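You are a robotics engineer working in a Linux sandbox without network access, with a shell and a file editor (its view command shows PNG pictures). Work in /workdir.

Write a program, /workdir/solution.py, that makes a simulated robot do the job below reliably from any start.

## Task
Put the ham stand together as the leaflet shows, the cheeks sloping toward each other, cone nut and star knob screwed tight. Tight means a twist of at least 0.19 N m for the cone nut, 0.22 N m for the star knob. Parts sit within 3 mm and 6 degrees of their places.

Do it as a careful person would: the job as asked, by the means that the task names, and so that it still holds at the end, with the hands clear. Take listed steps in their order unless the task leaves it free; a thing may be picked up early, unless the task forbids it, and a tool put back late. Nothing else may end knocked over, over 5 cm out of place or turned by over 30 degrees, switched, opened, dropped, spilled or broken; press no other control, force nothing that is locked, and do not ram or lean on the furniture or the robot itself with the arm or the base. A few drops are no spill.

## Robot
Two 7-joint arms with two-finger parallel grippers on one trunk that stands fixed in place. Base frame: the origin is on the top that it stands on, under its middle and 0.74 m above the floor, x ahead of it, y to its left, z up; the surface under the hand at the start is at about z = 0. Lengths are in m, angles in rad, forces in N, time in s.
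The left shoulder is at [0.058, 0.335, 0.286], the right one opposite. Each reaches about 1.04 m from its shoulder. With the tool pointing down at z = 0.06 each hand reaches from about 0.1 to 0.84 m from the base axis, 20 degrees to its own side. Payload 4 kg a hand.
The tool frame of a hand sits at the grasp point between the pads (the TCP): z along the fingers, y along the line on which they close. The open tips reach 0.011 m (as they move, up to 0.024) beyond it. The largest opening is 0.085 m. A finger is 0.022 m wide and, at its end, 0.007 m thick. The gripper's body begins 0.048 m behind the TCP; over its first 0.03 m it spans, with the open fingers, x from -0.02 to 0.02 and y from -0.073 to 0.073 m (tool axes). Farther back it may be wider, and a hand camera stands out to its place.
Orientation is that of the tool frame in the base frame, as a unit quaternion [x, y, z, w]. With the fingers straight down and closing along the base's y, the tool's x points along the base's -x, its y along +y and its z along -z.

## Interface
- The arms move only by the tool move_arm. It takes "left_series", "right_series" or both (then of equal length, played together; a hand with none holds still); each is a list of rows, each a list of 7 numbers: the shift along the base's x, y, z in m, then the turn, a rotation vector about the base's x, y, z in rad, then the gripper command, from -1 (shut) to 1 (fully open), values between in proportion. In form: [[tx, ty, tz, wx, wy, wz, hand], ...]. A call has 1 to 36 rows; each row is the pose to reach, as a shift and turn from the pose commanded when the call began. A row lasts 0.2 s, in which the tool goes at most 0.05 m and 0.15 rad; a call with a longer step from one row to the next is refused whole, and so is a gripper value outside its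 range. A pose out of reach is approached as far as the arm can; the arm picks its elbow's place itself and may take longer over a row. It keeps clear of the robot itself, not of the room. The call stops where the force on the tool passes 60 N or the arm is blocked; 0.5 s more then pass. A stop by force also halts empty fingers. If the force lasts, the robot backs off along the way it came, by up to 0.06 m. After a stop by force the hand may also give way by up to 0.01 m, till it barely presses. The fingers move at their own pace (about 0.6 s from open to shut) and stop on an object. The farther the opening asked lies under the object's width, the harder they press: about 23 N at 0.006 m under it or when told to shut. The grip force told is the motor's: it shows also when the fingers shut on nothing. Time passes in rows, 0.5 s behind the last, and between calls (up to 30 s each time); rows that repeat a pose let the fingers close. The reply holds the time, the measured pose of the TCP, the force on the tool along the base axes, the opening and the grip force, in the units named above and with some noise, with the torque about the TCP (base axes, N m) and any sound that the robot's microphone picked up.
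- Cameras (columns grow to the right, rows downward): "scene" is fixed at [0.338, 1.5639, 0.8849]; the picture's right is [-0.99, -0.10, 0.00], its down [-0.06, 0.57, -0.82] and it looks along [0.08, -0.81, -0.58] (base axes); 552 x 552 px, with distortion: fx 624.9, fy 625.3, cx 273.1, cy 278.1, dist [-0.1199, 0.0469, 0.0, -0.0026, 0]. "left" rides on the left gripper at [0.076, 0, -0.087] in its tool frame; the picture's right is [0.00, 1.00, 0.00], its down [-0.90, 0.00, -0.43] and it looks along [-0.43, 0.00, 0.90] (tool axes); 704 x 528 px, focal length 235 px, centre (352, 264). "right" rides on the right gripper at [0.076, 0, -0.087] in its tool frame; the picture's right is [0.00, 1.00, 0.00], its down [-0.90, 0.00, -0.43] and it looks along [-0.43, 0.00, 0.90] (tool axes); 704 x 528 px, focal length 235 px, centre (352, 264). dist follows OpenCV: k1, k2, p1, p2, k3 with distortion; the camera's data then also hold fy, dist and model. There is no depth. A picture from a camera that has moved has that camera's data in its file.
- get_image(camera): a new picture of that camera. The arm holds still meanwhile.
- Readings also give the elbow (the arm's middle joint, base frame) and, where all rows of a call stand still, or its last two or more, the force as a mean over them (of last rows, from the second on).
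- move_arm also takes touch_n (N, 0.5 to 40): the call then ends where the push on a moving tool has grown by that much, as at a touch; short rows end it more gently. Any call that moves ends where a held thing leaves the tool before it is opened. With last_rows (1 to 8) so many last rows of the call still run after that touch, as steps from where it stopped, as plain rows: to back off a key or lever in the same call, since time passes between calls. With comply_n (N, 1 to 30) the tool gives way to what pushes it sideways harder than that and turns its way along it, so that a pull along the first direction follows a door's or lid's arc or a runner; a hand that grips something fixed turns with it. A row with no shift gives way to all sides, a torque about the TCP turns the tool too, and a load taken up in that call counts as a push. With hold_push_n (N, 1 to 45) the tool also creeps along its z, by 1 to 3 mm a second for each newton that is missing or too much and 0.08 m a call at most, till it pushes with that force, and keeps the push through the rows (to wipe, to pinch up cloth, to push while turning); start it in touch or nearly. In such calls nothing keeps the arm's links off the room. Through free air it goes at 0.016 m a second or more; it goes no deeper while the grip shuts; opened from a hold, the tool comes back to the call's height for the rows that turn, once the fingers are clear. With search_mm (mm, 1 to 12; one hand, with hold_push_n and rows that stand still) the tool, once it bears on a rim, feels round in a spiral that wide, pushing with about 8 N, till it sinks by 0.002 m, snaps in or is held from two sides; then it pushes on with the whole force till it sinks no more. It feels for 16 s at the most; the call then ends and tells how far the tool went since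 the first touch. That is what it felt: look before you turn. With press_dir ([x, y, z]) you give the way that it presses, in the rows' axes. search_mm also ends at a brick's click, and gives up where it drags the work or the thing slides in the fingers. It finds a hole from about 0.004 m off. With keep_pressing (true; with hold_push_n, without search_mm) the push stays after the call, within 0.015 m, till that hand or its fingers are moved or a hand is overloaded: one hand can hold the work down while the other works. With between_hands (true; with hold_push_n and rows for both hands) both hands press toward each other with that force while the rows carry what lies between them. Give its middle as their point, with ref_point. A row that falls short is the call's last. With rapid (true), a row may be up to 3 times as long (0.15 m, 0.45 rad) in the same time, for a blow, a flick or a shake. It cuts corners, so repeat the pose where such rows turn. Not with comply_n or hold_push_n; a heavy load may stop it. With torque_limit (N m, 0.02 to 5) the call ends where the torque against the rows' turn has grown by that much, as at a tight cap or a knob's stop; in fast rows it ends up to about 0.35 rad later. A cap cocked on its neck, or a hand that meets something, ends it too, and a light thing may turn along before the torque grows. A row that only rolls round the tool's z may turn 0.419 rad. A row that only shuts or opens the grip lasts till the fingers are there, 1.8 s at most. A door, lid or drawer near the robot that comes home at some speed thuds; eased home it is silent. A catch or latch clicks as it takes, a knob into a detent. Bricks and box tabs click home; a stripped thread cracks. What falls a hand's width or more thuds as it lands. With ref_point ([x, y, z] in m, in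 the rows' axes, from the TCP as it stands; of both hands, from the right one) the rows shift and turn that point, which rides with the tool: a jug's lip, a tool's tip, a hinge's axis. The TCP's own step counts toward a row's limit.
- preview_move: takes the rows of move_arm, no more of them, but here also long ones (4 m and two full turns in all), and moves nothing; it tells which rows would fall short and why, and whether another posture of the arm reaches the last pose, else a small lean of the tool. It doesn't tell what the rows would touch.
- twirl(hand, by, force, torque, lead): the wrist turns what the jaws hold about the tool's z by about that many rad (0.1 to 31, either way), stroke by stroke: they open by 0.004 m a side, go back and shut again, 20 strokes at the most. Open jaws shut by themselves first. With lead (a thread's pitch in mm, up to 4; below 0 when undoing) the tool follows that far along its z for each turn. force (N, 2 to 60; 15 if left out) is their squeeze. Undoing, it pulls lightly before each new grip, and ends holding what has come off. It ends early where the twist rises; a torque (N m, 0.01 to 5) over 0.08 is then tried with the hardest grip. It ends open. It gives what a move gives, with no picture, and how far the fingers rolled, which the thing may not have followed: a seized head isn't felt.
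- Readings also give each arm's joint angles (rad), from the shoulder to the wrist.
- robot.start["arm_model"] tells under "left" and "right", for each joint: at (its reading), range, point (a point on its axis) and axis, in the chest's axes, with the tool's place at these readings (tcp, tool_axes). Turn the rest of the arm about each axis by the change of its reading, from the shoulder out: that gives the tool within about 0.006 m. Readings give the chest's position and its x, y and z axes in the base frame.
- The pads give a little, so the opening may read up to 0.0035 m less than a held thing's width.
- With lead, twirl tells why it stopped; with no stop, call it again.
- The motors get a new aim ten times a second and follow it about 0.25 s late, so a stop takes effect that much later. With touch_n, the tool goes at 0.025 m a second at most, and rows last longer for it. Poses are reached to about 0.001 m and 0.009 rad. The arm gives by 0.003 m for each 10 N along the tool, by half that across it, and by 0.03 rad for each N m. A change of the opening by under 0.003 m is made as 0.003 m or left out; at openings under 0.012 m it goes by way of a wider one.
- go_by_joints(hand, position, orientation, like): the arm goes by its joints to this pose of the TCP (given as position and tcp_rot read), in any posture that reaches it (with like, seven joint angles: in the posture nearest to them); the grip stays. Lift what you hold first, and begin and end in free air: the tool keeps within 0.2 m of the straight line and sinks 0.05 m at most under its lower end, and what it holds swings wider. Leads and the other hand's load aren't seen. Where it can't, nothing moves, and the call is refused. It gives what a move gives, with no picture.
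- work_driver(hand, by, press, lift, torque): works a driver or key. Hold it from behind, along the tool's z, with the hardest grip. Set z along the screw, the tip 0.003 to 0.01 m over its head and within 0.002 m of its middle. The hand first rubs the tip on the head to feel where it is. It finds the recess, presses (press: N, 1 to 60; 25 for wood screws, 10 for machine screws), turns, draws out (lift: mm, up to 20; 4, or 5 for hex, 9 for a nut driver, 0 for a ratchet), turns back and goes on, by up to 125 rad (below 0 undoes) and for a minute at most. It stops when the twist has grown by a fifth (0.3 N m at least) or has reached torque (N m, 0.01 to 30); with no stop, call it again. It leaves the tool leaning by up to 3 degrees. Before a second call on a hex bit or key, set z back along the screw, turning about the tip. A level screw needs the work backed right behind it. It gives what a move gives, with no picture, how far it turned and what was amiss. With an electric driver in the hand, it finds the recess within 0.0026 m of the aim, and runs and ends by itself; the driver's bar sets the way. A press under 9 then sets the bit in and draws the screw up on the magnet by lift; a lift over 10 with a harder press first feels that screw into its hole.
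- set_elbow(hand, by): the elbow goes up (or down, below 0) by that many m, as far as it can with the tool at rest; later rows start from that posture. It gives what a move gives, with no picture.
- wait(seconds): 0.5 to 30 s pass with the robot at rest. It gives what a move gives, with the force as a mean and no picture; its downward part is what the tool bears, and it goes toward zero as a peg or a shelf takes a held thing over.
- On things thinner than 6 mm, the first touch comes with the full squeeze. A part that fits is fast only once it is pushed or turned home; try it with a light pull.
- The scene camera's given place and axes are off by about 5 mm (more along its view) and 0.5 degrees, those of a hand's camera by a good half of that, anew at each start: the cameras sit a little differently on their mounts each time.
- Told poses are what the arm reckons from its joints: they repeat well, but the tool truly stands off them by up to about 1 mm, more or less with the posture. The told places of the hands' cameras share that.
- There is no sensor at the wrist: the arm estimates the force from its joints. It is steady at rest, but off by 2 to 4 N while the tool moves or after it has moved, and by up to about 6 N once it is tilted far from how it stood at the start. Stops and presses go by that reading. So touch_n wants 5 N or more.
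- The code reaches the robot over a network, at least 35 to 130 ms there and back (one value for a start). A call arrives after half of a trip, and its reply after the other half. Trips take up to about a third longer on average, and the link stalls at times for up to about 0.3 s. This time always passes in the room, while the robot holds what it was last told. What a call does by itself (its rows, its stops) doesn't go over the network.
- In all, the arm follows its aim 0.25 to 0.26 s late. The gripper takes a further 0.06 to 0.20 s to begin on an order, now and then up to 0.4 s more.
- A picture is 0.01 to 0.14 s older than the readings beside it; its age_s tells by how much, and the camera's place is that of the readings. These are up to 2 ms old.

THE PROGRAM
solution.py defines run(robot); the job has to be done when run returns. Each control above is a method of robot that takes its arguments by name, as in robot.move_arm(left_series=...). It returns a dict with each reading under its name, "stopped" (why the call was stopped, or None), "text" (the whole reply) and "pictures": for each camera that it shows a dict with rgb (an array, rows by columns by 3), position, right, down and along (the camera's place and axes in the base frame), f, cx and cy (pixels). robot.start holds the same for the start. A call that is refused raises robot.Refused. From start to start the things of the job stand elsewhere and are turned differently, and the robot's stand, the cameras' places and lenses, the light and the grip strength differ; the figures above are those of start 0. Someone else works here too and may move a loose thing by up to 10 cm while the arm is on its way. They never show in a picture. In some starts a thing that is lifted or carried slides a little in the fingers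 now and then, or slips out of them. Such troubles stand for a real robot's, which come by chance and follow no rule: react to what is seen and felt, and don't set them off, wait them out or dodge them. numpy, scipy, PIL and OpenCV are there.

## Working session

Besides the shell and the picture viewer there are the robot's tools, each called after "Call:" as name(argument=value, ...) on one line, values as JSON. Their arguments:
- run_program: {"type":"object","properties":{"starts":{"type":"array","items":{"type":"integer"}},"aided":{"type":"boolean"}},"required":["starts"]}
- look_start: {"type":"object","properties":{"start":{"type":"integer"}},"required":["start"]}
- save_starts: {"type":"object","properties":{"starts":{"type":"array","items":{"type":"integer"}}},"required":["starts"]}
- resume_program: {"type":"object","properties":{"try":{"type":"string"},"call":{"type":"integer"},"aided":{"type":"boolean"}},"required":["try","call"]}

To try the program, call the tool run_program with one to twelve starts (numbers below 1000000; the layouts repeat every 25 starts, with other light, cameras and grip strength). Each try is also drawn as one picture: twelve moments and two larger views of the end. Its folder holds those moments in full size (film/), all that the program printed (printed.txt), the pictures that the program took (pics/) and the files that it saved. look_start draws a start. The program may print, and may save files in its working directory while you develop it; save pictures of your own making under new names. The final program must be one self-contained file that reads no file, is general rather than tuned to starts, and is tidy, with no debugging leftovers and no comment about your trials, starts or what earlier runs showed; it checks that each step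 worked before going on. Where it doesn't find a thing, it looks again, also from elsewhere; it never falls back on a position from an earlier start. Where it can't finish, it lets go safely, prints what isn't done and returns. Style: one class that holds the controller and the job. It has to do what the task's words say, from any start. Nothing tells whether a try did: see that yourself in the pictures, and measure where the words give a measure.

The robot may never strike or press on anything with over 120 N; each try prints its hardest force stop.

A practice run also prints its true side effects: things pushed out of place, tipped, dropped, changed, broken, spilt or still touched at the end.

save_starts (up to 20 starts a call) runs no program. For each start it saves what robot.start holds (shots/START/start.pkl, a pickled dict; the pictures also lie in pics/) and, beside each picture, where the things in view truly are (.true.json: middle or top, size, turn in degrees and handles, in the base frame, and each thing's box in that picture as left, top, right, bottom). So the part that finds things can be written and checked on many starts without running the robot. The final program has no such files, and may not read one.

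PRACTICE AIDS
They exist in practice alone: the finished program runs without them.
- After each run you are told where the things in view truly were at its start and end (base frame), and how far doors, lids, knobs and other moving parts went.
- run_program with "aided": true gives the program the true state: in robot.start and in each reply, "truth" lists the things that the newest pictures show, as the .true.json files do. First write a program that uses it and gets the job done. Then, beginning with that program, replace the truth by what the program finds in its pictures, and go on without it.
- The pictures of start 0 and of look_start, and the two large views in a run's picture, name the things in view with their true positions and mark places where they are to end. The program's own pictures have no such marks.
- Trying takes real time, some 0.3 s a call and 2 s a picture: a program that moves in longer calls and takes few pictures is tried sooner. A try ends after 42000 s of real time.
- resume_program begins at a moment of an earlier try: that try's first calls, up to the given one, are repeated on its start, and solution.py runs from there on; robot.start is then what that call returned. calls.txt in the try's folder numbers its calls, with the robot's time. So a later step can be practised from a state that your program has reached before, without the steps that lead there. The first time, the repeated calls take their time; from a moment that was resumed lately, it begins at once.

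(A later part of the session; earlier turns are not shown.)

```bash
cd /workdir/runs/025_start171; ls | head -40; grep -n "TROUBLE\|=====" log.txt | cut -c1-150; tail -30 printed.txt | cut -c1-250
```

```text
calls.txt
film
film.png
fits.pkl
log.txt
pics
pics.pkl
printed.txt
s1038.pkl
s111.pkl
s131.pkl
s163.pkl
s213.pkl
s245.pkl
s259.pkl
s302.pkl
s316.pkl
s357.pkl
s372.pkl
s403.pkl
s415.pkl
s443.pkl
s482.pkl
s49.pkl
s510.pkl
s537.pkl
s563.pkl
s603.pkl
s642.pkl
s685.pkl
s726.pkl
s764.pkl
s800.pkl
s838.pkl
s878.pkl
s918.pkl
s959.pkl
s998.pkl
solution.py
27:===== steel dish call 49 t 120.9
47:===== cone nut call 131 t 277.0
56:!! TROUBLE 155 RuntimeError: the cone nut slipped out of the fingers
96:===== first cheek call 259 t 801.5
117:===== second cheek call 316 t 894.8
138:===== post call 372 t 981.2
157:===== arm call 415 t 1054.7
166:!! TROUBLE 436 RuntimeError: the arm slipped out of the fingers
191:!! TROUBLE 504 RuntimeError: no hand can get at the arm
201:!! TROUBLE 531 RuntimeError: the arm slipped out of the fingers
224:!! TROUBLE 590 RuntimeError: the post is not where it was
239:!! TROUBLE 630 RuntimeError: the post is not where it was
254:!! TROUBLE 670 RuntimeError: the post is not where it was
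269:!! TROUBLE 713 RuntimeError: the post is not where it was
284:!! TROUBLE 752 RuntimeError: the post is not where it was
299:!! TROUBLE 788 RuntimeError: the post is not where it was
314:!! TROUBLE 824 RuntimeError: the post is not where it was
329:!! TROUBLE 863 RuntimeError: the post is not where it was
344:!! TROUBLE 905 RuntimeError: the post is not where it was
359:!! TROUBLE 945 RuntimeError: the post is not where it was
374:!! TROUBLE 986 RuntimeError: the post is not where it was
389:!! TROUBLE 1025 RuntimeError: the post is not where it was
404:!! TROUBLE 1066 RuntimeError: the post is not where it was
built 5 calls 1086 troubles nut:155 arm:436 arm:504 arm:531 arm:590 arm:630 arm:670 arm:713 arm:752 arm:788 arm:824 arm:863 arm:905 arm:945 arm:986 arm:1025 arm:1066
```

```bash
cd /workdir/runs/025_start171; sed -n 138,256p log.txt | cut -c1-230
```

```text
===== post call 372 t 981.2
   locate post 372
    regain post merit 0.76 moved [-0.3 -0.7 -0.5] 1.0deg err [0.7 0.9 -0.5] tilt 0/0 dyaw -0 #82 0.7s
    track post 0.71/1 moved [-0.4 -0.5 0.5] [-0.2  0.1  0.1] err [0.5 0.6 -0.0] tilt 0/0 dyaw 0 #83
   inspect post False False [-105.9 81.6 -4.7] 32.6deg
   plan post right cost 0.78 direct True grip [2.9 0.0 158.7] z[-0.26  0.   -0.97] w0.036000000000000004 lean 15 0.0s
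    track post 0.72/1 moved [0.3 1.0 0.0] [-0.  -0.  -0.3] err [0.8 1.7 -0.0] tilt 0/0 dyaw -0 #84
    inhand post merit 0.66 moved [-2.7 1.6 4.1] 0.3deg err [2.0 1.0 -4.8] tilt 0/0 dyaw -1 #85 0.5s
    inhand post merit 0.65 moved [0.3 0.0 0.3] 0.4deg err [1.9 -0.5 -4.8] tilt 0/0 dyaw -1 #86 0.6s
    track board 0.87/1 moved [0.3 -0.7 -0.5] [-0.  -0.  -0.1] err [1.4 -0.2 -0.1] tilt 0/0 dyaw -1 #87
    inhand post merit 0.62 moved [-0.2 0.1 -0.1] 0.1deg err [2.2 -0.4 -5.3] tilt 0/1 dyaw -1 #88 0.5s
    lower False [0.1 0.2 -3.1] F[0.2 0.6 0.7]
    inhand post merit 0.62 moved [-0.5 -0.1 -1.2] 0.9deg err [2.1 0.1 -3.9] tilt 1/0 dyaw -1 #89 0.4s
   locate post 403
    regain post merit 0.71 moved [-0.3 0.2 1.7] 0.5deg err [1.8 0.3 -2.2] tilt 1/0 dyaw -1 #90 0.8s
    track post 0.62/13 moved [-0.2 0.2 0.2] [ 0.1  0.1 -0. ] err [1.7 0.3 -2.0] tilt 1/0 dyaw -1 #91
    track board 0.77/1 moved [-0.3 0.1 0.7] [ 0.1 -0.   0.1] err [1.1 -0.1 0.6] tilt 0/0 dyaw -0 #92
   inspect post True True [0.1 -0.1 -0.7] 0.9deg
   review 411
===== arm call 415 t 1054.7
   locate arm 415
    regain arm merit 0.95 moved [-0.5 -0.1 -0.8] 0.3deg err [0.3 1.0 -0.8] tilt 0/0 dyaw 0 #93 0.8s
    track arm 0.85/1 moved [0.0 0.1 0.8] [0.  0.1 0. ] err [0.4 1.0 -0.0] tilt 0/0 dyaw 0 #94
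   inspect arm False False [-205.9 393.9 -176.7] 148.2deg
   plan arm right cost 1.41 direct True grip [15.0 0.0 28.0] z[ 0.  0. -1.] w0.036000000000000004 lean 0 0.0s
    track arm 0.90/1 moved [0.6 -0.4 0.0] [ 0.   0.  -0.1] err [0.9 0.6 -0.0] tilt 0/0 dyaw 0 #95
  [436] move_arm {} [226.3 93.3 71.8] F [0.8, 0.0, -0.1] T [0.0, 0.22, -0.14] w 0.0 16.5 stopped in row 8 (right hand): the held thing left the tool; the commanded pose is now the measured one
arm: the arm slipped out of the fingers; trying again
!! TROUBLE 436 RuntimeError: the arm slipped out of the fingers
   review 438
   locate arm 443
    regain arm merit 0.96 moved [3.3 -4.0 -1.0] 5.0deg err [1.2 1.3 -0.8] tilt 1/0 dyaw -1 #96 0.8s
    track arm 0.87/1 moved [0.1 0.1 0.8] [ 0.8 -0.1 -0.1] err [1.2 1.3 -0.0] tilt 0/0 dyaw -1 #97
   inspect arm False False [-202.0 389.2 -176.7] 153.2deg
   plan arm right cost 2.91 direct True grip [15.0 0.0 28.0] z[ 0.  0. -1.] w0.036000000000000004 lean 0 0.0s
    track arm 0.89/1 moved [0.3 0.2 0.0] [ 0.  -0.  -0.1] err [1.5 1.5 -0.0] tilt 0/0 dyaw -1 #98
    inhand arm merit 0.83 moved [-0.8 0.8 1.9] 0.6deg err [1.1 -0.4 -2.8] tilt 1/1 dyaw -0 #99 0.4s
    inhand arm merit 0.80 moved [-2.2 -0.3 -0.5] 0.3deg err [1.2 0.8 -1.9] tilt 0/0 dyaw -0 #100 0.4s
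    track post 0.69/1 moved [-0.7 -0.8 4.4] [ 0.2 -0.1  0.2] err [0.6 -0.7 3.0] tilt 0/0 dyaw -0 #101
    inhand arm merit 0.82 moved [-0.0 0.0 0.4] 0.1deg err [1.3 1.5 -1.8] tilt 0/0 dyaw -0 #102 0.5s
    lower True [0.0 -0.1 11.3] F[-0.1 -1.3  1.3]
    inhand arm merit 0.85 moved [0.2 0.0 0.4] 0.2deg err [1.2 0.8 -2.2] tilt 0/0 dyaw -0 #103 0.6s
   locate arm 482
    regain arm merit 0.17 moved [-1.2 1.1 0.1] 0.7deg err [-91.0 -42.2 163.9] tilt 0/0 dyaw 8 <<<BAD #104 1.1s
    seek arm v2 r0.12 merit 0.87 err [1.0 1.2 0.3] tilt 0/0 dyaw -0 #105 0.8s
    regain arm merit 0.23 moved [1.1 -5.8 6.2] 1.2deg err [-88.6 -49.0 170.0] tilt 1/0 dyaw 8 <<<BAD #106 1.1s
    seek arm v4 r0.19 merit 0.93 err [1.1 1.5 -1.0] tilt 0/0 dyaw -0 #107 1.5s
    track arm 0.92/1 moved [0.0 -0.0 -0.1] [-0.2 -0.  -0. ] err [1.1 1.5 -1.0] tilt 0/0 dyaw -0 #108
   inspect arm False False [91.0 44.6 -154.1] 172.9deg
   plan arm left cost inf direct False grip [-24.8 0.5 21.0] z[ 0.  0. -1.] w0.047 lean 0 0.8s
   plan arm left cost inf direct False grip [-24.8 0.5 21.0] z[ 0.  0. -1.] w0.047 lean 0 0.8s
   plan arm left cost inf direct False grip [-24.8 0.5 21.0] z[ 0.  0. -1.] w0.047 lean 0 0.8s
arm: no hand can get at the arm; trying again
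!! TROUBLE 504 RuntimeError: no hand can get at the arm
   review 506
   locate arm 510
    regain arm merit 0.90 moved [-0.0 -0.4 0.2] 0.2deg err [1.1 1.2 -0.8] tilt 0/0 dyaw -0 #109 0.9s
    track arm 0.86/1 moved [0.0 -0.0 -0.0] [-0.1 -0.1  0. ] err [1.1 1.2 -0.8] tilt 0/0 dyaw -0 #110
   inspect arm False False [91.0 44.2 -153.8] 172.9deg
   plan arm right cost 18.94 direct False grip [-1.6 -4.2 26.4] z[ 0.09  0.24 -0.97] w0.067 lean 14 1.1s
    track arm 0.94/1 moved [0.1 -0.3 -0.2] [ 0.1 -0.  -0.1] err [1.2 0.8 -1.0] tilt 0/0 dyaw -0 #111
  [531] move_arm {} [514.3 -271.5 77.8] F [1.4, -2.2, -1.3] T [0.2, 0.24, 0.0] w 0.0 16.6 stopped in row 5 (right hand): the held thing left the tool; the commanded pose is now the measured one
arm: the arm slipped out of the fingers; trying again
!! TROUBLE 531 RuntimeError: the arm slipped out of the fingers
   review 533
   locate arm 537
    regain arm merit 0.18 moved [-4.5 1.8 11.9] 3.9deg err [-9.4 -16.2 -15.5] tilt 1/0 dyaw 10 <<<BAD #112 0.7s
    seek arm v2 r0.12 merit 0.84 err [0.7 0.4 -1.5] tilt 0/0 dyaw -1 #113 1.0s
    track arm 0.89/1 moved [0.0 -0.0 -0.0] [-0.1 -0.   0. ] err [0.7 0.4 -1.5] tilt 0/0 dyaw -1 #114
   inspect arm False False [96.7 65.5 -154.6] 165.7deg
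   plan arm right cost 18.09 direct False grip [-0.0 -0.1 21.0] z[ 0.  0. -1.] w0.067 lean 0 1.1s
    track arm 0.92/1 moved [-0.2 0.4 0.6] [-0.1 -0.1 -0.1] err [0.5 0.8 -1.0] tilt 0/0 dyaw -1 #115
    inhand arm merit 0.09 moved [2.1 0.5 -1.9] 5.0deg err [9.9 -5.8 7.8] tilt 5/30 dyaw 38 <<<BAD #116 0.7s
   set_down 556
    inhand arm merit 0.09 moved [-2.2 0.6 2.1] 1.1deg err [4.5 -14.3 8.5] tilt 1/15 dyaw 42 <<<BAD #117 0.5s
   locate arm 563
    regain arm merit 0.41 moved [0.8 -0.7 2.9] 44.5deg err [4.2 -11.8 16.0] tilt 1/0 dyaw -1 <<<BAD #118 0.8s
    seek arm v2 r0.12 merit 0.95 err [1.4 0.9 -1.2] tilt 0/0 dyaw -1 #119 0.9s
    track arm 0.91/1 moved [0.0 -0.2 1.2] [-0.   0.2 -0. ] err [1.4 0.7 -0.0] tilt 0/0 dyaw -1 #120
   inspect arm False False [15.4 195.8 -181.0] 76.5deg
   plan arm right cost 1.53 direct True grip [15.0 0.0 28.0] z[ 0.  0. -1.] w0.036000000000000004 lean 0 0.0s
    track arm 0.88/1 moved [0.2 0.7 0.0] [0. 0. 0.] err [1.6 1.4 -0.0] tilt 0/0 dyaw -1 #121
    inhand arm merit 0.91 moved [-1.0 1.4 2.5] 0.5deg err [1.6 0.9 -1.5] tilt 1/0 dyaw -0 #122 0.4s
    inhand arm merit 0.85 moved [0.9 -1.2 1.3] 2.9deg err [1.0 -0.2 -1.9] tilt 3/3 dyaw 0 #123 0.5s
    track post 0.33/13 moved [4.6 -6.4 0.3] [ 0.  -0.  -0.3] err [6.1 -27.1 3.3] tilt 0/0 dyaw 2 <<<BAD #124
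arm: the post is not where it was; trying again
!! TROUBLE 590 RuntimeError: the post is not where it was
    inhand arm merit 0.85 moved [-0.0 0.1 0.1] 0.2deg err [0.8 0.3 -2.4] tilt 3/3 dyaw 0 #125 0.7s
   set_down 592
    inhand arm merit 0.93 moved [-0.3 -0.2 0.1] 0.2deg err [0.7 0.5 -2.0] tilt 0/1 dyaw 0 #126 0.5s
   review 599
   locate arm 603
    regain arm merit 0.88 moved [0.2 1.1 0.5] 0.3deg err [1.1 0.9 -1.2] tilt 0/0 dyaw -0 #127 0.9s
    track arm 0.83/1 moved [-0.2 -0.3 1.2] [0.1 0.2 0.1] err [0.9 0.7 0.0] tilt 0/0 dyaw -0 #128
   inspect arm False False [136.8 -144.3 -181.0] 28.8deg
   plan arm right cost 1.53 direct True grip [15.0 0.0 28.0] z[ 0.  0. -1.] w0.036000000000000004 lean 0 0.0s
    track arm 0.84/1 moved [0.3 -0.4 -0.0] [-0.  -0.   0.1] err [1.2 0.3 -0.0] tilt 0/0 dyaw -0 #129
    inhand arm merit 0.96 moved [-1.1 -0.3 3.3] 0.8deg err [0.5 0.3 -2.3] tilt 1/0 dyaw -0 #130 0.9s
    inhand arm merit 0.82 moved [0.6 0.7 -0.3] 0.3deg err [0.7 0.3 -2.0] tilt 0/1 dyaw -0 #131 0.6s
    track post 0.34/13 moved [5.9 -6.7 -0.1] [0.1 0.1 0.1] err [7.6 -27.4 2.9] tilt 0/0 dyaw 3 <<<BAD #132
arm: the post is not where it was; trying again
!! TROUBLE 630 RuntimeError: the post is not where it was
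    inhand arm merit 0.84 moved [-0.0 -0.0 0.3] 0.3deg err [0.6 0.2 -1.9] tilt 1/1 dyaw -0 #133 0.6s
   set_down 632
    inhand arm merit 0.94 moved [-0.0 -0.2 -0.6] 0.3deg err [0.9 0.0 -2.0] tilt 0/1 dyaw -0 #134 0.5s
   review 638
   locate arm 642
    regain arm merit 0.94 moved [0.0 0.9 0.3] 0.1deg err [1.5 1.0 -1.0] tilt 0/0 dyaw -1 #135 0.9s
    track arm 0.86/1 moved [-0.1 -0.2 1.0] [-0.2  0.   0. ] err [1.4 0.8 -0.0] tilt 0/0 dyaw -0 #136
   inspect arm False False [46.4 -145.1 -181.0] 29.2deg
   plan arm right cost 1.53 direct True grip [15.0 0.0 28.0] z[ 0.  0. -1.] w0.036000000000000004 lean 0 0.0s
    track arm 0.89/1 moved [0.3 -0.2 0.0] [ 0.  -0.   0.1] err [1.8 0.6 -0.0] tilt 0/0 dyaw -0 #137
    inhand arm merit 0.96 moved [-0.8 -0.2 2.0] 0.4deg err [0.3 0.8 -2.3] tilt 1/0 dyaw -0 #138 0.5s
    inhand arm merit 0.85 moved [0.2 0.6 0.0] 0.1deg err [0.7 -0.2 -2.3] tilt 0/1 dyaw -0 #139 0.5s
    track post 0.33/13 moved [6.0 -6.7 0.1] [ 0.1 -0.  -0.7] err [7.6 -27.5 3.2] tilt 0/0 dyaw 2 <<<BAD #140
arm: the post is not where it was; trying again
!! TROUBLE 670 RuntimeError: the post is not where it was
    inhand arm merit 0.85 moved [-0.0 -0.3 -0.2] 0.1deg err [0.6 0.1 -2.0] tilt 0/0 dyaw -0 #141 0.5s
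   set_down 672
```

```bash
cd /workdir/runs/025_start127; grep -n "cheek" log.txt | grep -v "inhand\|plan " | cut -c1-170 | head -50
```

```text
13:    seek first cheek v6 r0.80 merit 0.41 err [2.5 4.3 2.1] tilt 0/0 dyaw 2 #11 10.5s
14:    seek second cheek v6 r0.80 merit 0.38 err [-10.4 7.3 -3.6] tilt 0/0 dyaw 1 <<<BAD #12 8.5s
23:    seek first cheek v9 r0.80 merit 0.87 err [-0.1 -0.1 -2.5] tilt 0/0 dyaw 0 #20 3.2s
24:    track first cheek 0.72/1 moved [-0.0 0.2 2.3] [-0.2  0.1 -0. ] err [0.0 0.3 -0.3] tilt 0/0 dyaw 0 #21
25:    seek second cheek v9 r0.80 merit 0.62 err [0.4 0.7 -1.8] tilt 0/0 dyaw -0 #22 4.7s
26:    track second cheek 0.71/13 moved [-0.3 -1.8 1.5] [-0.   0.  -0.5] err [0.1 -1.0 -0.3] tilt 0/0 dyaw -1 #23
96:===== first cheek call 251 t 696.5
97:   locate first cheek 251
98:    regain first cheek merit 0.69 moved [-0.3 -1.2 0.0] 0.9deg err [-0.3 -0.9 -0.2] tilt 1/0 dyaw -0 #63 0.6s
99:    seek first cheek v2 r0.12 merit 0.54 err [0.0 -0.4 -0.8] tilt 0/0 dyaw 1 #64 0.9s
100:    regain first cheek merit 0.63 moved [-0.2 -0.5 -0.7] 1.3deg err [-0.2 -0.2 -0.9] tilt 1/0 dyaw 0 #65 0.3s
101:    seek first cheek v2 r0.12 tumbled merit 0.61 err [7.1 0.4 3.7] tilt 22/0 dyaw -0 <<<BAD #66 0.7s
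102:    track first cheek 0.84/1 moved [-0.3 0.6 -0.0] [0.5 0.7 1.1] err [-0.1 -0.6 -0.3] tilt 0/0 dyaw 1 #67
103:   inspect first cheek False False [-111.5 -191.6 -6.5] 35.1deg
105:    track first cheek 0.94/1 moved [0.0 0.3 0.0] [-0.  0.  0.] err [-0.1 -0.3 -0.3] tilt 0/0 dyaw 1 #68
112:   locate first cheek 284
113:    regain first cheek merit 0.83 moved [0.2 -0.0 0.0] 0.2deg err [0.3 -0.7 -0.8] tilt 0/0 dyaw 0 #74 0.7s
114:    track first cheek 0.79/1 moved [0.1 -0.0 -0.0] [-0. -0. -0.] err [0.3 -0.7 -0.8] tilt 0/0 dyaw 0 #75
116:   inspect first cheek True True [0.4 0.1 0.9] 0.5deg
118:   locate second cheek 297
119:    regain second cheek merit 0.00 moved [-0.9 2.1 -0.7] 1.4deg err [-111.8 -190.9 -8.9] tilt 0/0 dyaw -38 <<<BAD #77 0.7s
120:    seek second cheek v2 r0.12 merit 0.15 err [-202.7 -303.2 -20.5] tilt 90/0 dyaw 22 <<<BAD #78 0.8s
121:    regain second cheek merit 0.01 moved [0.9 2.7 -2.2] 3.1deg err [-110.0 -190.3 -10.5] tilt 3/0 dyaw -38 <<<BAD #79 0.5s
122:    seek second cheek v2 r0.12 tumbled merit 0.40 err [-216.9 -309.9 -18.6] tilt 20/0 dyaw -4 <<<BAD #80 0.9s
123:    regain second cheek merit 0.00 moved [0.8 1.6 -0.1] 0.2deg err [-110.1 -191.4 -8.4] tilt 0/0 dyaw -37 <<<BAD #81 1.1s
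124:    seek second cheek v4 r0.19 merit 0.38 err [-258.4 -297.4 -31.1] tilt 117/0 dyaw -2 <<<BAD #82 1.9s
125:    regain second cheek merit 0.00 moved [-0.1 1.9 -2.6] 1.0deg err [-111.0 -191.2 -10.9] tilt 1/0 dyaw -38 <<<BAD #83 1.0s
126:    seek second cheek v4 r0.19 tumbled merit 0.33 err [-222.6 -313.6 -24.2] tilt 72/0 dyaw -3 <<<BAD #84 1.9s
127:    regain second cheek merit 0.00 moved [1.0 0.7 -0.1] 0.4deg err [-109.9 -192.3 -8.3] tilt 0/0 dyaw -37 <<<BAD #85 1.4s
128:    seek second cheek v5 r0.26 merit 0.56 err [-5.5 -5.2 17.2] tilt 0/0 dyaw -0 <<<BAD #86 1.7s
129:    regain second cheek merit 0.00 moved [0.0 0.5 -1.4] 1.1deg err [-110.8 -192.5 -9.7] tilt 1/0 dyaw -38 <<<BAD #87 0.9s
130:    seek second cheek v5 r0.26 tumbled merit 0.74 err [-0.3 -1.5 9.9] tilt 7/0 dyaw -2 <<<BAD #88 1.7s
131:    regain second cheek merit 0.01 moved [-0.4 1.3 0.9] 2.1deg err [-111.3 -191.7 -7.3] tilt 0/0 dyaw -39 <<<BAD #89 1.5s
132:    seek second cheek v7 r0.33 merit 0.62 err [0.1 -0.8 -0.6] tilt 0/0 dyaw -0 #90 2.1s
133:    regain second cheek merit 0.01 moved [-1.7 2.5 0.7] 2.7deg err [-112.6 -190.5 -7.5] tilt 1/0 dyaw -40 <<<BAD #91 1.4s
134:    seek second cheek v7 r0.33 tumbled merit 0.52 err [-3.3 -1.0 -14.8] tilt 18/0 dyaw 2 <<<BAD #92 2.5s
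135:    track second cheek 0.67/2 moved [0.5 0.5 0.1] [ 0.3 -0.3  0.2] err [0.4 -0.5 -0.5] tilt 1/0 dyaw -0 #93
136:   inspect second cheek False False [62.6 62.7 1.0] 179.8deg
137:===== second cheek call 333 t 840.5
138:   locate second cheek 333
139:    regain second cheek merit 0.70 moved [1.3 0.6 -2.7] 1.0deg err [1.7 0.0 -3.2] tilt 1/0 dyaw -0 #94 0.6s
140:    track second cheek 0.84/1 moved [0.1 0.0 -0.0] [-0. -0.  0.] err [1.8 0.1 -3.2] tilt 1/0 dyaw -0 #95
141:   inspect second cheek False False [63.9 63.3 -1.7] 179.6deg
143:    track second cheek 0.97/5 moved [-2.6 -1.9 -0.0] [0.  0.  0.5] err [-0.9 -1.8 -3.3] tilt 1/0 dyaw 0 #96
150:   locate second cheek 370
151:    regain second cheek merit 0.85 moved [0.3 0.1 0.1] 0.7deg err [0.3 -0.3 -0.7] tilt 1/0 dyaw 0 #102 1.4s
152:    track second cheek 0.74/1 moved [0.1 0.1 -0.2] [ 0.2 -0.1 -0.1] err [0.3 -0.3 -0.9] tilt 1/0 dyaw -0 #103
154:   inspect second cheek True True [0.4 0.3 1.0] 0.8deg
198:   locate first cheek 478
199:    regain first cheek merit 0.08 moved [2.2 0.1 -2.1] 0.1deg err [64.0 61.8 -3.9] tilt 0/0 dyaw 0 <<<BAD #130 1.1s
```

```bash
cd /workdir/runs/025_start131; grep -n "TROUBLE\|=====\|Stopped" log.txt | cut -c1-150; tail -12 printed.txt | cut -c1-300
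```

```text
25:===== steel dish call 35 t 70.8
45:===== cone nut call 106 t 223.0
54:!! TROUBLE 124 RuntimeError: the cone nut slipped out of the fingers
96:===== first cheek call 248 t 661.8
137:!! TROUBLE 357 RuntimeError: the first cheek doesn't go in
185:===== second cheek call 492 t 1048.3
204:===== post call 538 t 1126.2
223:===== arm call 580 t 1194.1
242:===== star knob call 624 t 1269.6
252:!! TROUBLE 650 RuntimeError: the star knob slipped out of the fingers
350:!! TROUBLE 942 RuntimeError: the star knob slipped out of the fingers
424:Stopped: the star knob could not be put in its place
built 6 calls 1187 troubles nut:124 cheek:357 knob:650 knob:942
```

```bash
cd /workdir/runs/025_start131; sed -n 96,150p log.txt | cut -c1-150; echo ...; sed -n 242,300p log.txt | cut -c1-170
```

```text
===== first cheek call 248 t 661.8
   locate first cheek 248
    regain first cheek merit 0.94 moved [-0.2 0.0 0.2] 0.7deg err [1.4 -0.3 -0.0] tilt 0/0 dyaw -0 #57 0.6s
    track first cheek 0.82/1 moved [-0.0 -0.1 -0.2] [-0.1  0.1  0. ] err [1.4 -0.3 -0.2] tilt 0/0 dyaw -0 #58
   inspect first cheek False False [187.9 -138.8 -7.3] 58.7deg
   plan first cheek right cost 1.57 direct True grip [6.1 0.0 50.6] z[-0.26  0.   -0.97] w0.032 lean 15 0.0s
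    track first cheek 0.93/1 moved [0.0 -0.0 -0.0] [-0.   0.   0.2] err [1.4 -0.3 -0.2] tilt 0/0 dyaw -0 #59
    inhand first cheek merit 0.42 moved [0.6 -1.5 2.6] 4.6deg err [2.2 4.8 22.3] tilt 5/11 dyaw 1 <<<BAD #60 0.4s
    inhand first cheek merit 0.53 moved [1.5 0.3 5.8] 11.8deg err [7.9 -1.9 15.9] tilt 12/10 dyaw 1 <<<BAD #61 0.5s
    track board 0.90/1 moved [-0.2 0.3 -0.1] [ 0.1  0.  -0. ] err [1.1 0.9 1.0] tilt 0/0 dyaw -0 #62
    inhand first cheek merit 0.53 moved [-0.2 -0.1 0.1] 0.3deg err [5.4 1.1 17.4] tilt 0/13 dyaw 0 <<<BAD #63 0.5s
    track board 0.91/1 moved [0.1 -0.3 0.1] [ 0.1 -0.  -0. ] err [1.2 0.5 1.1] tilt 0/0 dyaw -0 #64
    inhand first cheek merit 0.52 moved [-5.0 0.3 3.3] 2.2deg err [4.2 1.7 14.2] tilt 3/11 dyaw -0 <<<BAD #65 0.4s
    inhand first cheek merit 0.54 moved [-0.2 0.2 0.7] 1.5deg err [4.1 1.6 13.3] tilt 1/9 dyaw -0 <<<BAD #66 1.0s
    track board 0.89/1 moved [0.1 -0.1 0.1] [ 0.1 -0.2  0. ] err [1.2 0.4 1.3] tilt 0/0 dyaw -0 #67
    inhand first cheek merit 0.49 moved [0.1 -0.2 -0.9] 1.1deg err [4.8 2.4 14.9] tilt 1/9 dyaw -0 <<<BAD #68 0.5s
    lower True [0.7 -1.2 33.1] F[-2.5  0.2 -3.1]
    lower True [-0.3 -1.3 33.6] F[-1.7 -1.2 -1.1]
    lower True [-0.4 -0.2 33.4] F[-1.9  0.1 -2.3]
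    lower True [-0.3 -0.7 27.5] F[-2.  -0.1 -1.3]
    lower True [-0.0 1.3 33.4] F[-1.9 -1.2 -0.6]
    lower True [-1.5 0.2 27.7] F[-0.9 -1.  -0.7]
    lower True [0.2 -0.4 33.0] F[-3.6 -0.6 -0.6]
    lower True [0.8 -0.5 33.6] F[-1.8 -0.9 -0.5]
    lower True [-0.2 1.4 33.7] F[-2.  -1.8 -0.5]
    lower True [-0.4 -1.2 28.4] F[-1.3 -1.8 -1.3]
    lower True [-1.7 1.3 33.1] F[-2.  -0.7 -2.9]
    lower True [2.1 -0.7 35.5] F[-3.4  0.3 -2.5]
    lower True [-1.2 -0.2 33.6] F[-1.   0.  -1.3]
    lower True [2.7 -2.5 39.2] F[-1.1 -1.  -2.3]
    lower True [-1.0 1.4 40.2] F[-2.2 -0.7 -1.1]
    lower True [1.0 0.3 44.9] F[-2.  -0.5 -1.6]
    lower True [0.5 0.6 44.8] F[-1.  -1.4 -1. ]
    lower True [-0.4 1.5 40.8] F[-0.8 -1.9 -1.1]
    lower True [0.9 0.2 44.6] F[-2.1 -0.7 -1.5]
    lower True [1.1 -3.1 42.3] F[-1.7 -1.1  0.5]
    lower True [-1.0 -0.9 45.8] F[-1.3 -1.1 -0.8]
    lower True [1.2 -1.5 46.4] F[-2.6 -0.6 -1.9]
    lower True [-1.2 -1.0 42.6] F[-0.4 -0.1 -1.5]
    lower True [-0.9 1.0 46.4] F[-2.2 -0.8 -2.2]
first cheek: the first cheek doesn't go in; trying again
!! TROUBLE 357 RuntimeError: the first cheek doesn't go in
    inhand first cheek merit 0.58 moved [-5.6 -1.0 -2.3] 8.4deg err [5.5 2.1 24.5] tilt 9/18 dyaw 0 <<<BAD #69 0.3s
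   set_down 359
    inhand first cheek merit 0.46 moved [-0.0 -0.1 -0.8] 0.5deg err [9.1 -1.8 23.7] tilt 0/10 dyaw 0 <<<BAD #70 0.4s
   review 366
   locate first cheek 370
    regain first cheek merit 0.03 moved [3.2 1.9 0.6] 3.5deg err [48.4 24.9 50.1] tilt 0/100 dyaw 1 <<<BAD #71 0.9s
    seek first cheek v2 r0.12 merit 0.50 err [-14.8 -10.9 1.3] tilt 90/100 dyaw 0 <<<BAD #72 1.0s
    regain first cheek merit 0.03 moved [3.3 1.5 1.7] 3.6deg err [48.6 24.5 51.2] tilt 1/100 dyaw 1 <<<BAD #73 0.4s
    seek first cheek v2 r0.12 tumbled merit 0.83 err [0.4 -0.6 -0.8] tilt 99/100 dyaw -0 #74 1.1s
    regain first cheek merit 0.05 moved [-0.7 0.4 0.9] 1.5deg err [44.6 23.4 50.5] tilt 1/100 dyaw -4 <<<BAD #75 0.9s
    seek first cheek v4 r0.19 merit 0.51 err [-2.3 -2.3 2.8] tilt 89/100 dyaw 0 #76 1.4s
    regain first cheek merit 0.06 moved [0.4 0.0 0.8] 3.1deg err [45.7 23.1 50.3] tilt 3/100 dyaw -4 <<<BAD #77 0.6s
    seek first cheek v4 r0.19 tumbled merit 0.91 err [0.5 -0.5 -0.6] tilt 100/100 dyaw -0 #78 1.6s
...
===== star knob call 624 t 1269.6
   locate star knob 624
    regain star knob merit 0.82 moved [-0.1 0.1 -0.8] 0.1deg err [0.7 0.4 -0.8] tilt 0/0 dyaw 0 #132 0.8s
    track star knob 0.71/1 moved [0.1 0.1 0.8] [ 0.1  0.1 -0.9] err [0.8 0.4 -0.0] tilt 0/0 dyaw 0 #133
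   inspect star knob False False [-61.3 119.3 -193.8] 0.0deg
   plan star knob right cost 0.00 direct True grip [0.0 0.0 29.4] z[ 0.  0. -1.] w0.041 lean 0 0.1s
    track star knob 0.42/13 moved [-0.9 2.0 0.0] [0.  0.  0.3] err [-0.1 2.4 -0.0] tilt 0/0 dyaw 0 #134
    inhand star knob merit 0.42 moved [0.1 0.1 -2.5] 5.0deg err [-0.8 1.3 2.3] tilt 5/0 dyaw 0 #135 0.4s
  [650] move_arm {} [391.3 -63.8 146.2] F [-1.7, -0.6, -2.6] T [0.16, -0.38, -0.09] w 0.0 29.6 stopped in row 4 (right hand): the held thing left the tool; the commanded 
star knob: the star knob slipped out of the fingers; trying again
!! TROUBLE 650 RuntimeError: the star knob slipped out of the fingers
   review 652
   locate star knob 656
    regain star knob merit 0.00 moved [-0.4 1.1 0.0] 0.0deg err [42.0 -69.5 1.2] tilt 5/180 dyaw 0 <<<BAD #136 0.7s
    seek star knob v2 r0.12 merit 0.81 err [1.2 0.3 -0.7] tilt 180/180 dyaw 0 #137 0.5s
    regain star knob merit 0.01 moved [-0.3 -1.6 -0.4] 0.0deg err [42.2 -72.3 0.8] tilt 5/180 dyaw 0 <<<BAD #138 1.9s
    seek star knob v4 r0.19 merit 0.75 err [1.3 0.3 -0.6] tilt 180/180 dyaw 0 #139 1.2s
    track star knob 0.71/1 moved [0.1 0.1 0.6] [-0.1 -0.1  0.5] err [1.4 0.4 -0.0] tilt 180/180 dyaw 0 #140
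   inspect star knob False False [-102.7 192.3 -193.8] 180.0deg
   locate star knob 677
    regain star knob merit 0.78 moved [-0.4 -0.1 -0.8] 1.9deg err [1.0 0.3 -0.8] tilt 178/180 dyaw 0 #141 0.8s
    track star knob 0.69/1 moved [-0.4 -0.2 0.8] [ 0.9 -1.7 -7.6] err [1.0 0.4 -0.0] tilt 180/180 dyaw 0 #142
   inspect star knob False False [-103.1 192.3 -193.8] 180.0deg
   plan star knob right cost 16.27 direct False grip [0.0 -0.0 1.0] z[-0.  0.  1.] w0.038 lean 0 10.0s
    track star knob 0.68/1 moved [0.2 0.2 0.0] [-0.   0.   4.5] err [1.2 0.6 -0.0] tilt 180/180 dyaw 0 #143
    inhand star knob merit 0.82 moved [-0.9 0.4 0.9] 0.5deg err [0.8 0.1 -0.1] tilt 180/180 dyaw 0 #144 0.4s
   set_down 698
    inhand star knob merit 0.82 moved [1.3 -0.3 1.4] 0.3deg err [1.0 0.0 -0.7] tilt 180/180 dyaw 0 #145 0.5s
   locate star knob 706
    regain star knob merit 0.68 moved [0.1 -0.0 -0.1] 0.1deg err [1.4 -0.1 -0.6] tilt 179/180 dyaw 0 #146 0.9s
    seek star knob v2 r0.12 merit 0.70 err [1.3 -0.0 -0.4] tilt 180/180 dyaw 0 #147 0.6s
    regain star knob merit 0.68 moved [-0.0 0.0 -0.2] 0.6deg err [1.3 -0.0 -0.6] tilt 180/180 dyaw 0 #148 0.4s
    seek star knob v2 r0.12 tumbled merit 0.60 err [2.5 0.7 -0.1] tilt 175/180 dyaw 0 #149 0.6s
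    track star knob 0.69/1 moved [-0.0 -0.1 0.6] [ 0.4  0.4 -0.5] err [1.2 -0.1 -0.0] tilt 180/180 dyaw 0 #150
   inspect star knob False False [18.1 -244.2 -193.8] 180.0deg
   plan star knob right cost 16.27 direct False grip [-0.0 0.0 1.0] z[ 0. -0.  1.] w0.038 lean 0 8.9s
    track star knob 0.54/13 moved [0.2 0.6 0.0] [-0.   0.   1.1] err [1.5 0.6 0.0] tilt 180/180 dyaw 0 #151
    inhand star knob merit 0.57 moved [-1.4 0.5 0.8] 0.6deg err [1.3 -0.1 -0.8] tilt 179/180 dyaw 0 #152 0.7s
   set_down 729
    inhand star knob merit 0.61 moved [-0.4 -0.0 0.5] 0.1deg err [0.7 -0.7 -1.0] tilt 179/180 dyaw 0 #153 0.4s
   locate star knob 736
    regain star knob merit 0.72 moved [0.1 0.2 0.1] 0.1deg err [1.0 -0.4 -0.6] tilt 180/180 dyaw 0 #154 0.8s
    track star knob 0.73/1 moved [-0.1 -0.1 0.6] [-0.1 -0.5  9.2] err [1.0 -0.4 -0.0] tilt 180/180 dyaw 0 #155
   inspect star knob False False [76.9 -305.6 -193.8] 180.0deg
   plan star knob right cost 16.27 direct False grip [0.0 -0.0 1.0] z[-0.  0.  1.] w0.038 lean 0 8.0s
    track star knob 0.53/13 moved [0.8 0.3 0.0] [ 0.  -0.   0.2] err [1.8 -0.1 0.0] tilt 180/180 dyaw 0 #156
    inhand star knob merit 0.53 moved [-0.4 0.5 0.4] 0.4deg err [1.1 0.0 -0.2] tilt 180/180 dyaw 0 #157 0.4s
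   set_down 760
    inhand star knob merit 0.52 moved [0.2 0.2 -0.1] 0.1deg err [0.9 0.0 0.1] tilt 180/179 dyaw 0 #158 0.4s
   locate star knob 766
    regain star knob merit 0.68 moved [-0.7 -0.6 -0.4] 2.6deg err [1.2 -0.2 -0.3] tilt 177/180 dyaw 0 #159 1.0s
    seek star knob v2 r0.12 merit 0.68 err [1.0 -0.2 -0.4] tilt 180/180 dyaw 0 #160 1.0s
    regain star knob merit 0.69 moved [-0.8 -0.6 -0.5] 0.5deg err [1.1 -0.2 -0.4] tilt 180/180 dyaw 0 #161 0.6s
    seek star knob v2 r0.12 tumbled merit 0.68 err [1.0 -0.3 -0.5] tilt 179/180 dyaw 0 #162 0.6s
    track star knob 0.55/13 moved [0.5 -0.3 0.3] [1.  2.4 6.2] err [1.0 -0.3 -0.0] tilt 180/180 dyaw 0 #163
   inspect star knob False False [76.9 -305.4 -193.8] 180.0deg
   plan star knob right cost 16.27 direct False grip [0.0 0.0 1.0] z[-0. -0.  1.] w0.038 lean 0 8.8s
    track star knob 0.73/1 moved [0.2 0.3 0.0] [-0.   0.  -1.1] err [1.2 0.0 -0.0] tilt 180/180 dyaw 0 #164
    inhand star knob merit 0.80 moved [-0.3 0.8 1.0] 0.3deg err [1.3 0.0 -0.7] tilt 180/180 dyaw 0 #165 0.4s
```

```bash
cd /workdir/runs/025_start134; grep -n "TROUBLE\|=====\|Stopped" log.txt | cut -c1-120; awk '/===== star knob/{f=1} f' log.txt | grep "inhand\|lower\|TROUBLE\|plan " | head -44 | cut -c1-150
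```

```text
28:===== steel dish call 57 t 143.6
48:===== cone nut call 126 t 268.9
81:===== first cheek call 241 t 675.1
100:===== second cheek call 294 t 764.0
139:===== post call 378 t 920.0
159:===== arm call 425 t 1002.0
187:===== star knob call 509 t 1152.6
197:!! TROUBLE 540 RuntimeError: the star knob can't be made out in the fingers
228:!! TROUBLE 615 RuntimeError: the star knob did not go in
299:!! TROUBLE 781 RuntimeError: the star knob doesn't go in
326:===== arm call 841 t 1715.1
346:!! TROUBLE 893 RuntimeError: the post is not where it was
377:===== post call 962 t 1937.2
386:!! TROUBLE 983 RuntimeError: the post can't be made out in the fingers
459:!! TROUBLE 1125 LookupError: the post was not found
503:!! TROUBLE 1220 LookupError: the post was not found
547:!! TROUBLE 1307 LookupError: the post was not found
549:Stopped: the post could not be put in its place
   plan star knob right cost 0.34 direct True grip [2.7 0.0 29.1] z[-0.26  0.   -0.97] w0.041 lean 15 0.1s
    inhand star knob merit 0.31 moved [1.3 -0.8 -0.8] 0.5deg err [1.4 -1.5 0.7] tilt 1/2 dyaw 0 #123 0.4s
    inhand star knob merit 0.30 moved [-0.6 0.5 1.4] 1.0deg err [-1.5 -1.6 0.4] tilt 1/2 dyaw 0 #124 0.4s
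!! TROUBLE 540 RuntimeError: the star knob can't be made out in the fingers
    inhand star knob merit 0.41 moved [7.0 2.6 -4.6] 2.8deg err [3.2 3.0 7.3] tilt 3/2 dyaw 0 <<<BAD #125 0.4s
    inhand star knob merit 0.37 moved [1.2 0.2 -1.7] 0.4deg err [3.2 4.4 9.3] tilt 0/4 dyaw 0 <<<BAD #126 0.6s
   plan star knob right cost 0.34 direct True grip [2.7 0.0 29.1] z[-0.26  0.   -0.97] w0.041 lean 15 0.1s
    inhand star knob merit 0.37 moved [1.2 0.7 -2.0] 0.3deg err [1.0 1.2 2.0] tilt 1/0 dyaw 0 #133 0.5s
    inhand star knob merit 0.43 moved [3.0 1.1 -3.4] 0.2deg err [2.6 1.5 5.9] tilt 0/1 dyaw 0 #134 0.5s
    inhand star knob merit 0.41 moved [0.0 -0.1 0.2] 0.4deg err [2.7 2.3 6.1] tilt 1/1 dyaw 0 #136 0.5s
    lower True [6.0 -2.8 17.9] F[0.1 0.8 0.7]
    lower True [0.5 0.0 18.1] F[-0.1  0.1  0.8]
    lower True [-0.6 -1.2 17.9] F[-1.3 -0.7  0.6]
    lower True [-0.5 -0.3 18.0] F[-0.1 -0.5  0.6]
    lower True [1.0 0.4 18.1] F[-0.9 -0.1 -0.2]
    lower True [1.1 -0.6 18.1] F[-0.7 -0.6  0. ]
    lower True [-0.2 -1.0 18.0] F[ 0.3 -0.3  0.7]
    lower True [0.1 1.4 18.0] F[-0.5 -0.1  1.4]
    lower True [1.5 1.0 17.9] F[ 1.3  0.3 -1.3]
    lower True [-0.4 -1.0 18.0] F[-0.6  0.9 -0.1]
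    lower True [1.0 2.1 15.7] F[0.3 0.4 0.4]
    inhand star knob merit 0.40 moved [0.2 -0.4 0.3] 0.5deg err [2.5 2.3 5.6] tilt 1/0 dyaw 0 #137 0.5s
!! TROUBLE 615 RuntimeError: the star knob did not go in
    inhand star knob merit 0.41 moved [-0.3 0.2 -0.2] 0.4deg err [2.9 1.9 6.3] tilt 0/0 dyaw 0 #138 0.5s
   plan star knob right cost 2.50 direct True grip [10.4 0.0 19.0] z[-1.  0. -0.] w0.041 lean 15 0.1s
    inhand star knob merit 0.46 moved [-0.4 -0.3 0.4] 1.0deg err [0.5 0.0 -1.0] tilt 103/100 dyaw 0 #166 0.5s
    inhand star knob merit 0.38 moved [-1.2 1.6 -3.0] 4.3deg err [0.7 -1.8 -0.5] tilt 4/6 dyaw 0 #167 0.4s
    inhand star knob merit 0.39 moved [0.4 -0.1 -0.4] 1.7deg err [1.0 -1.8 -0.7] tilt 2/2 dyaw 0 #169 0.5s
    inhand star knob merit 0.35 moved [0.5 0.0 -0.0] 1.2deg err [0.4 -2.0 -0.5] tilt 1/2 dyaw 0 #171 0.8s
    inhand star knob merit 0.38 moved [-0.3 -0.3 0.1] 1.2deg err [0.4 -1.3 -0.3] tilt 1/2 dyaw 0 #173 0.5s
    lower True [7.1 -2.4 30.4] F[ 0.   0.1 -1.4]
    lower True [-0.5 -0.5 29.6] F[ 1.9 -0.1  0.6]
    lower True [-0.0 0.8 29.6] F[ 0.2 -1.6 -0.6]
    lower True [0.9 0.4 29.6] F[ 1.1 -0.5 -0.3]
    lower True [-0.2 -0.7 29.8] F[ 3.1 -1.5  0.3]
    lower True [0.6 1.3 30.0] F[ 1.4 -1.1 -0.3]
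    lower True [0.1 -0.6 30.0] F[ 1.2 -1.6 -0.7]
    lower True [0.0 -2.0 30.0] F[ 0.7 -1.8  0.8]
    lower True [-0.9 1.5 29.6] F[ 2.  -0.2  0.1]
    lower True [-1.1 -1.5 29.9] F[ 1.7  0.1 -0.9]
    lower True [1.4 0.2 29.8] F[ 1.1 -1.4 -1.4]
    lower True [-0.9 0.0 29.8] F[ 2.6 -1.1 -0.2]
    lower True [-0.5 2.1 29.8] F[ 1.5 -0.8 -1.3]
    lower True [-0.9 -0.6 30.0] F[ 1.9 -2.7 -0.5]
```

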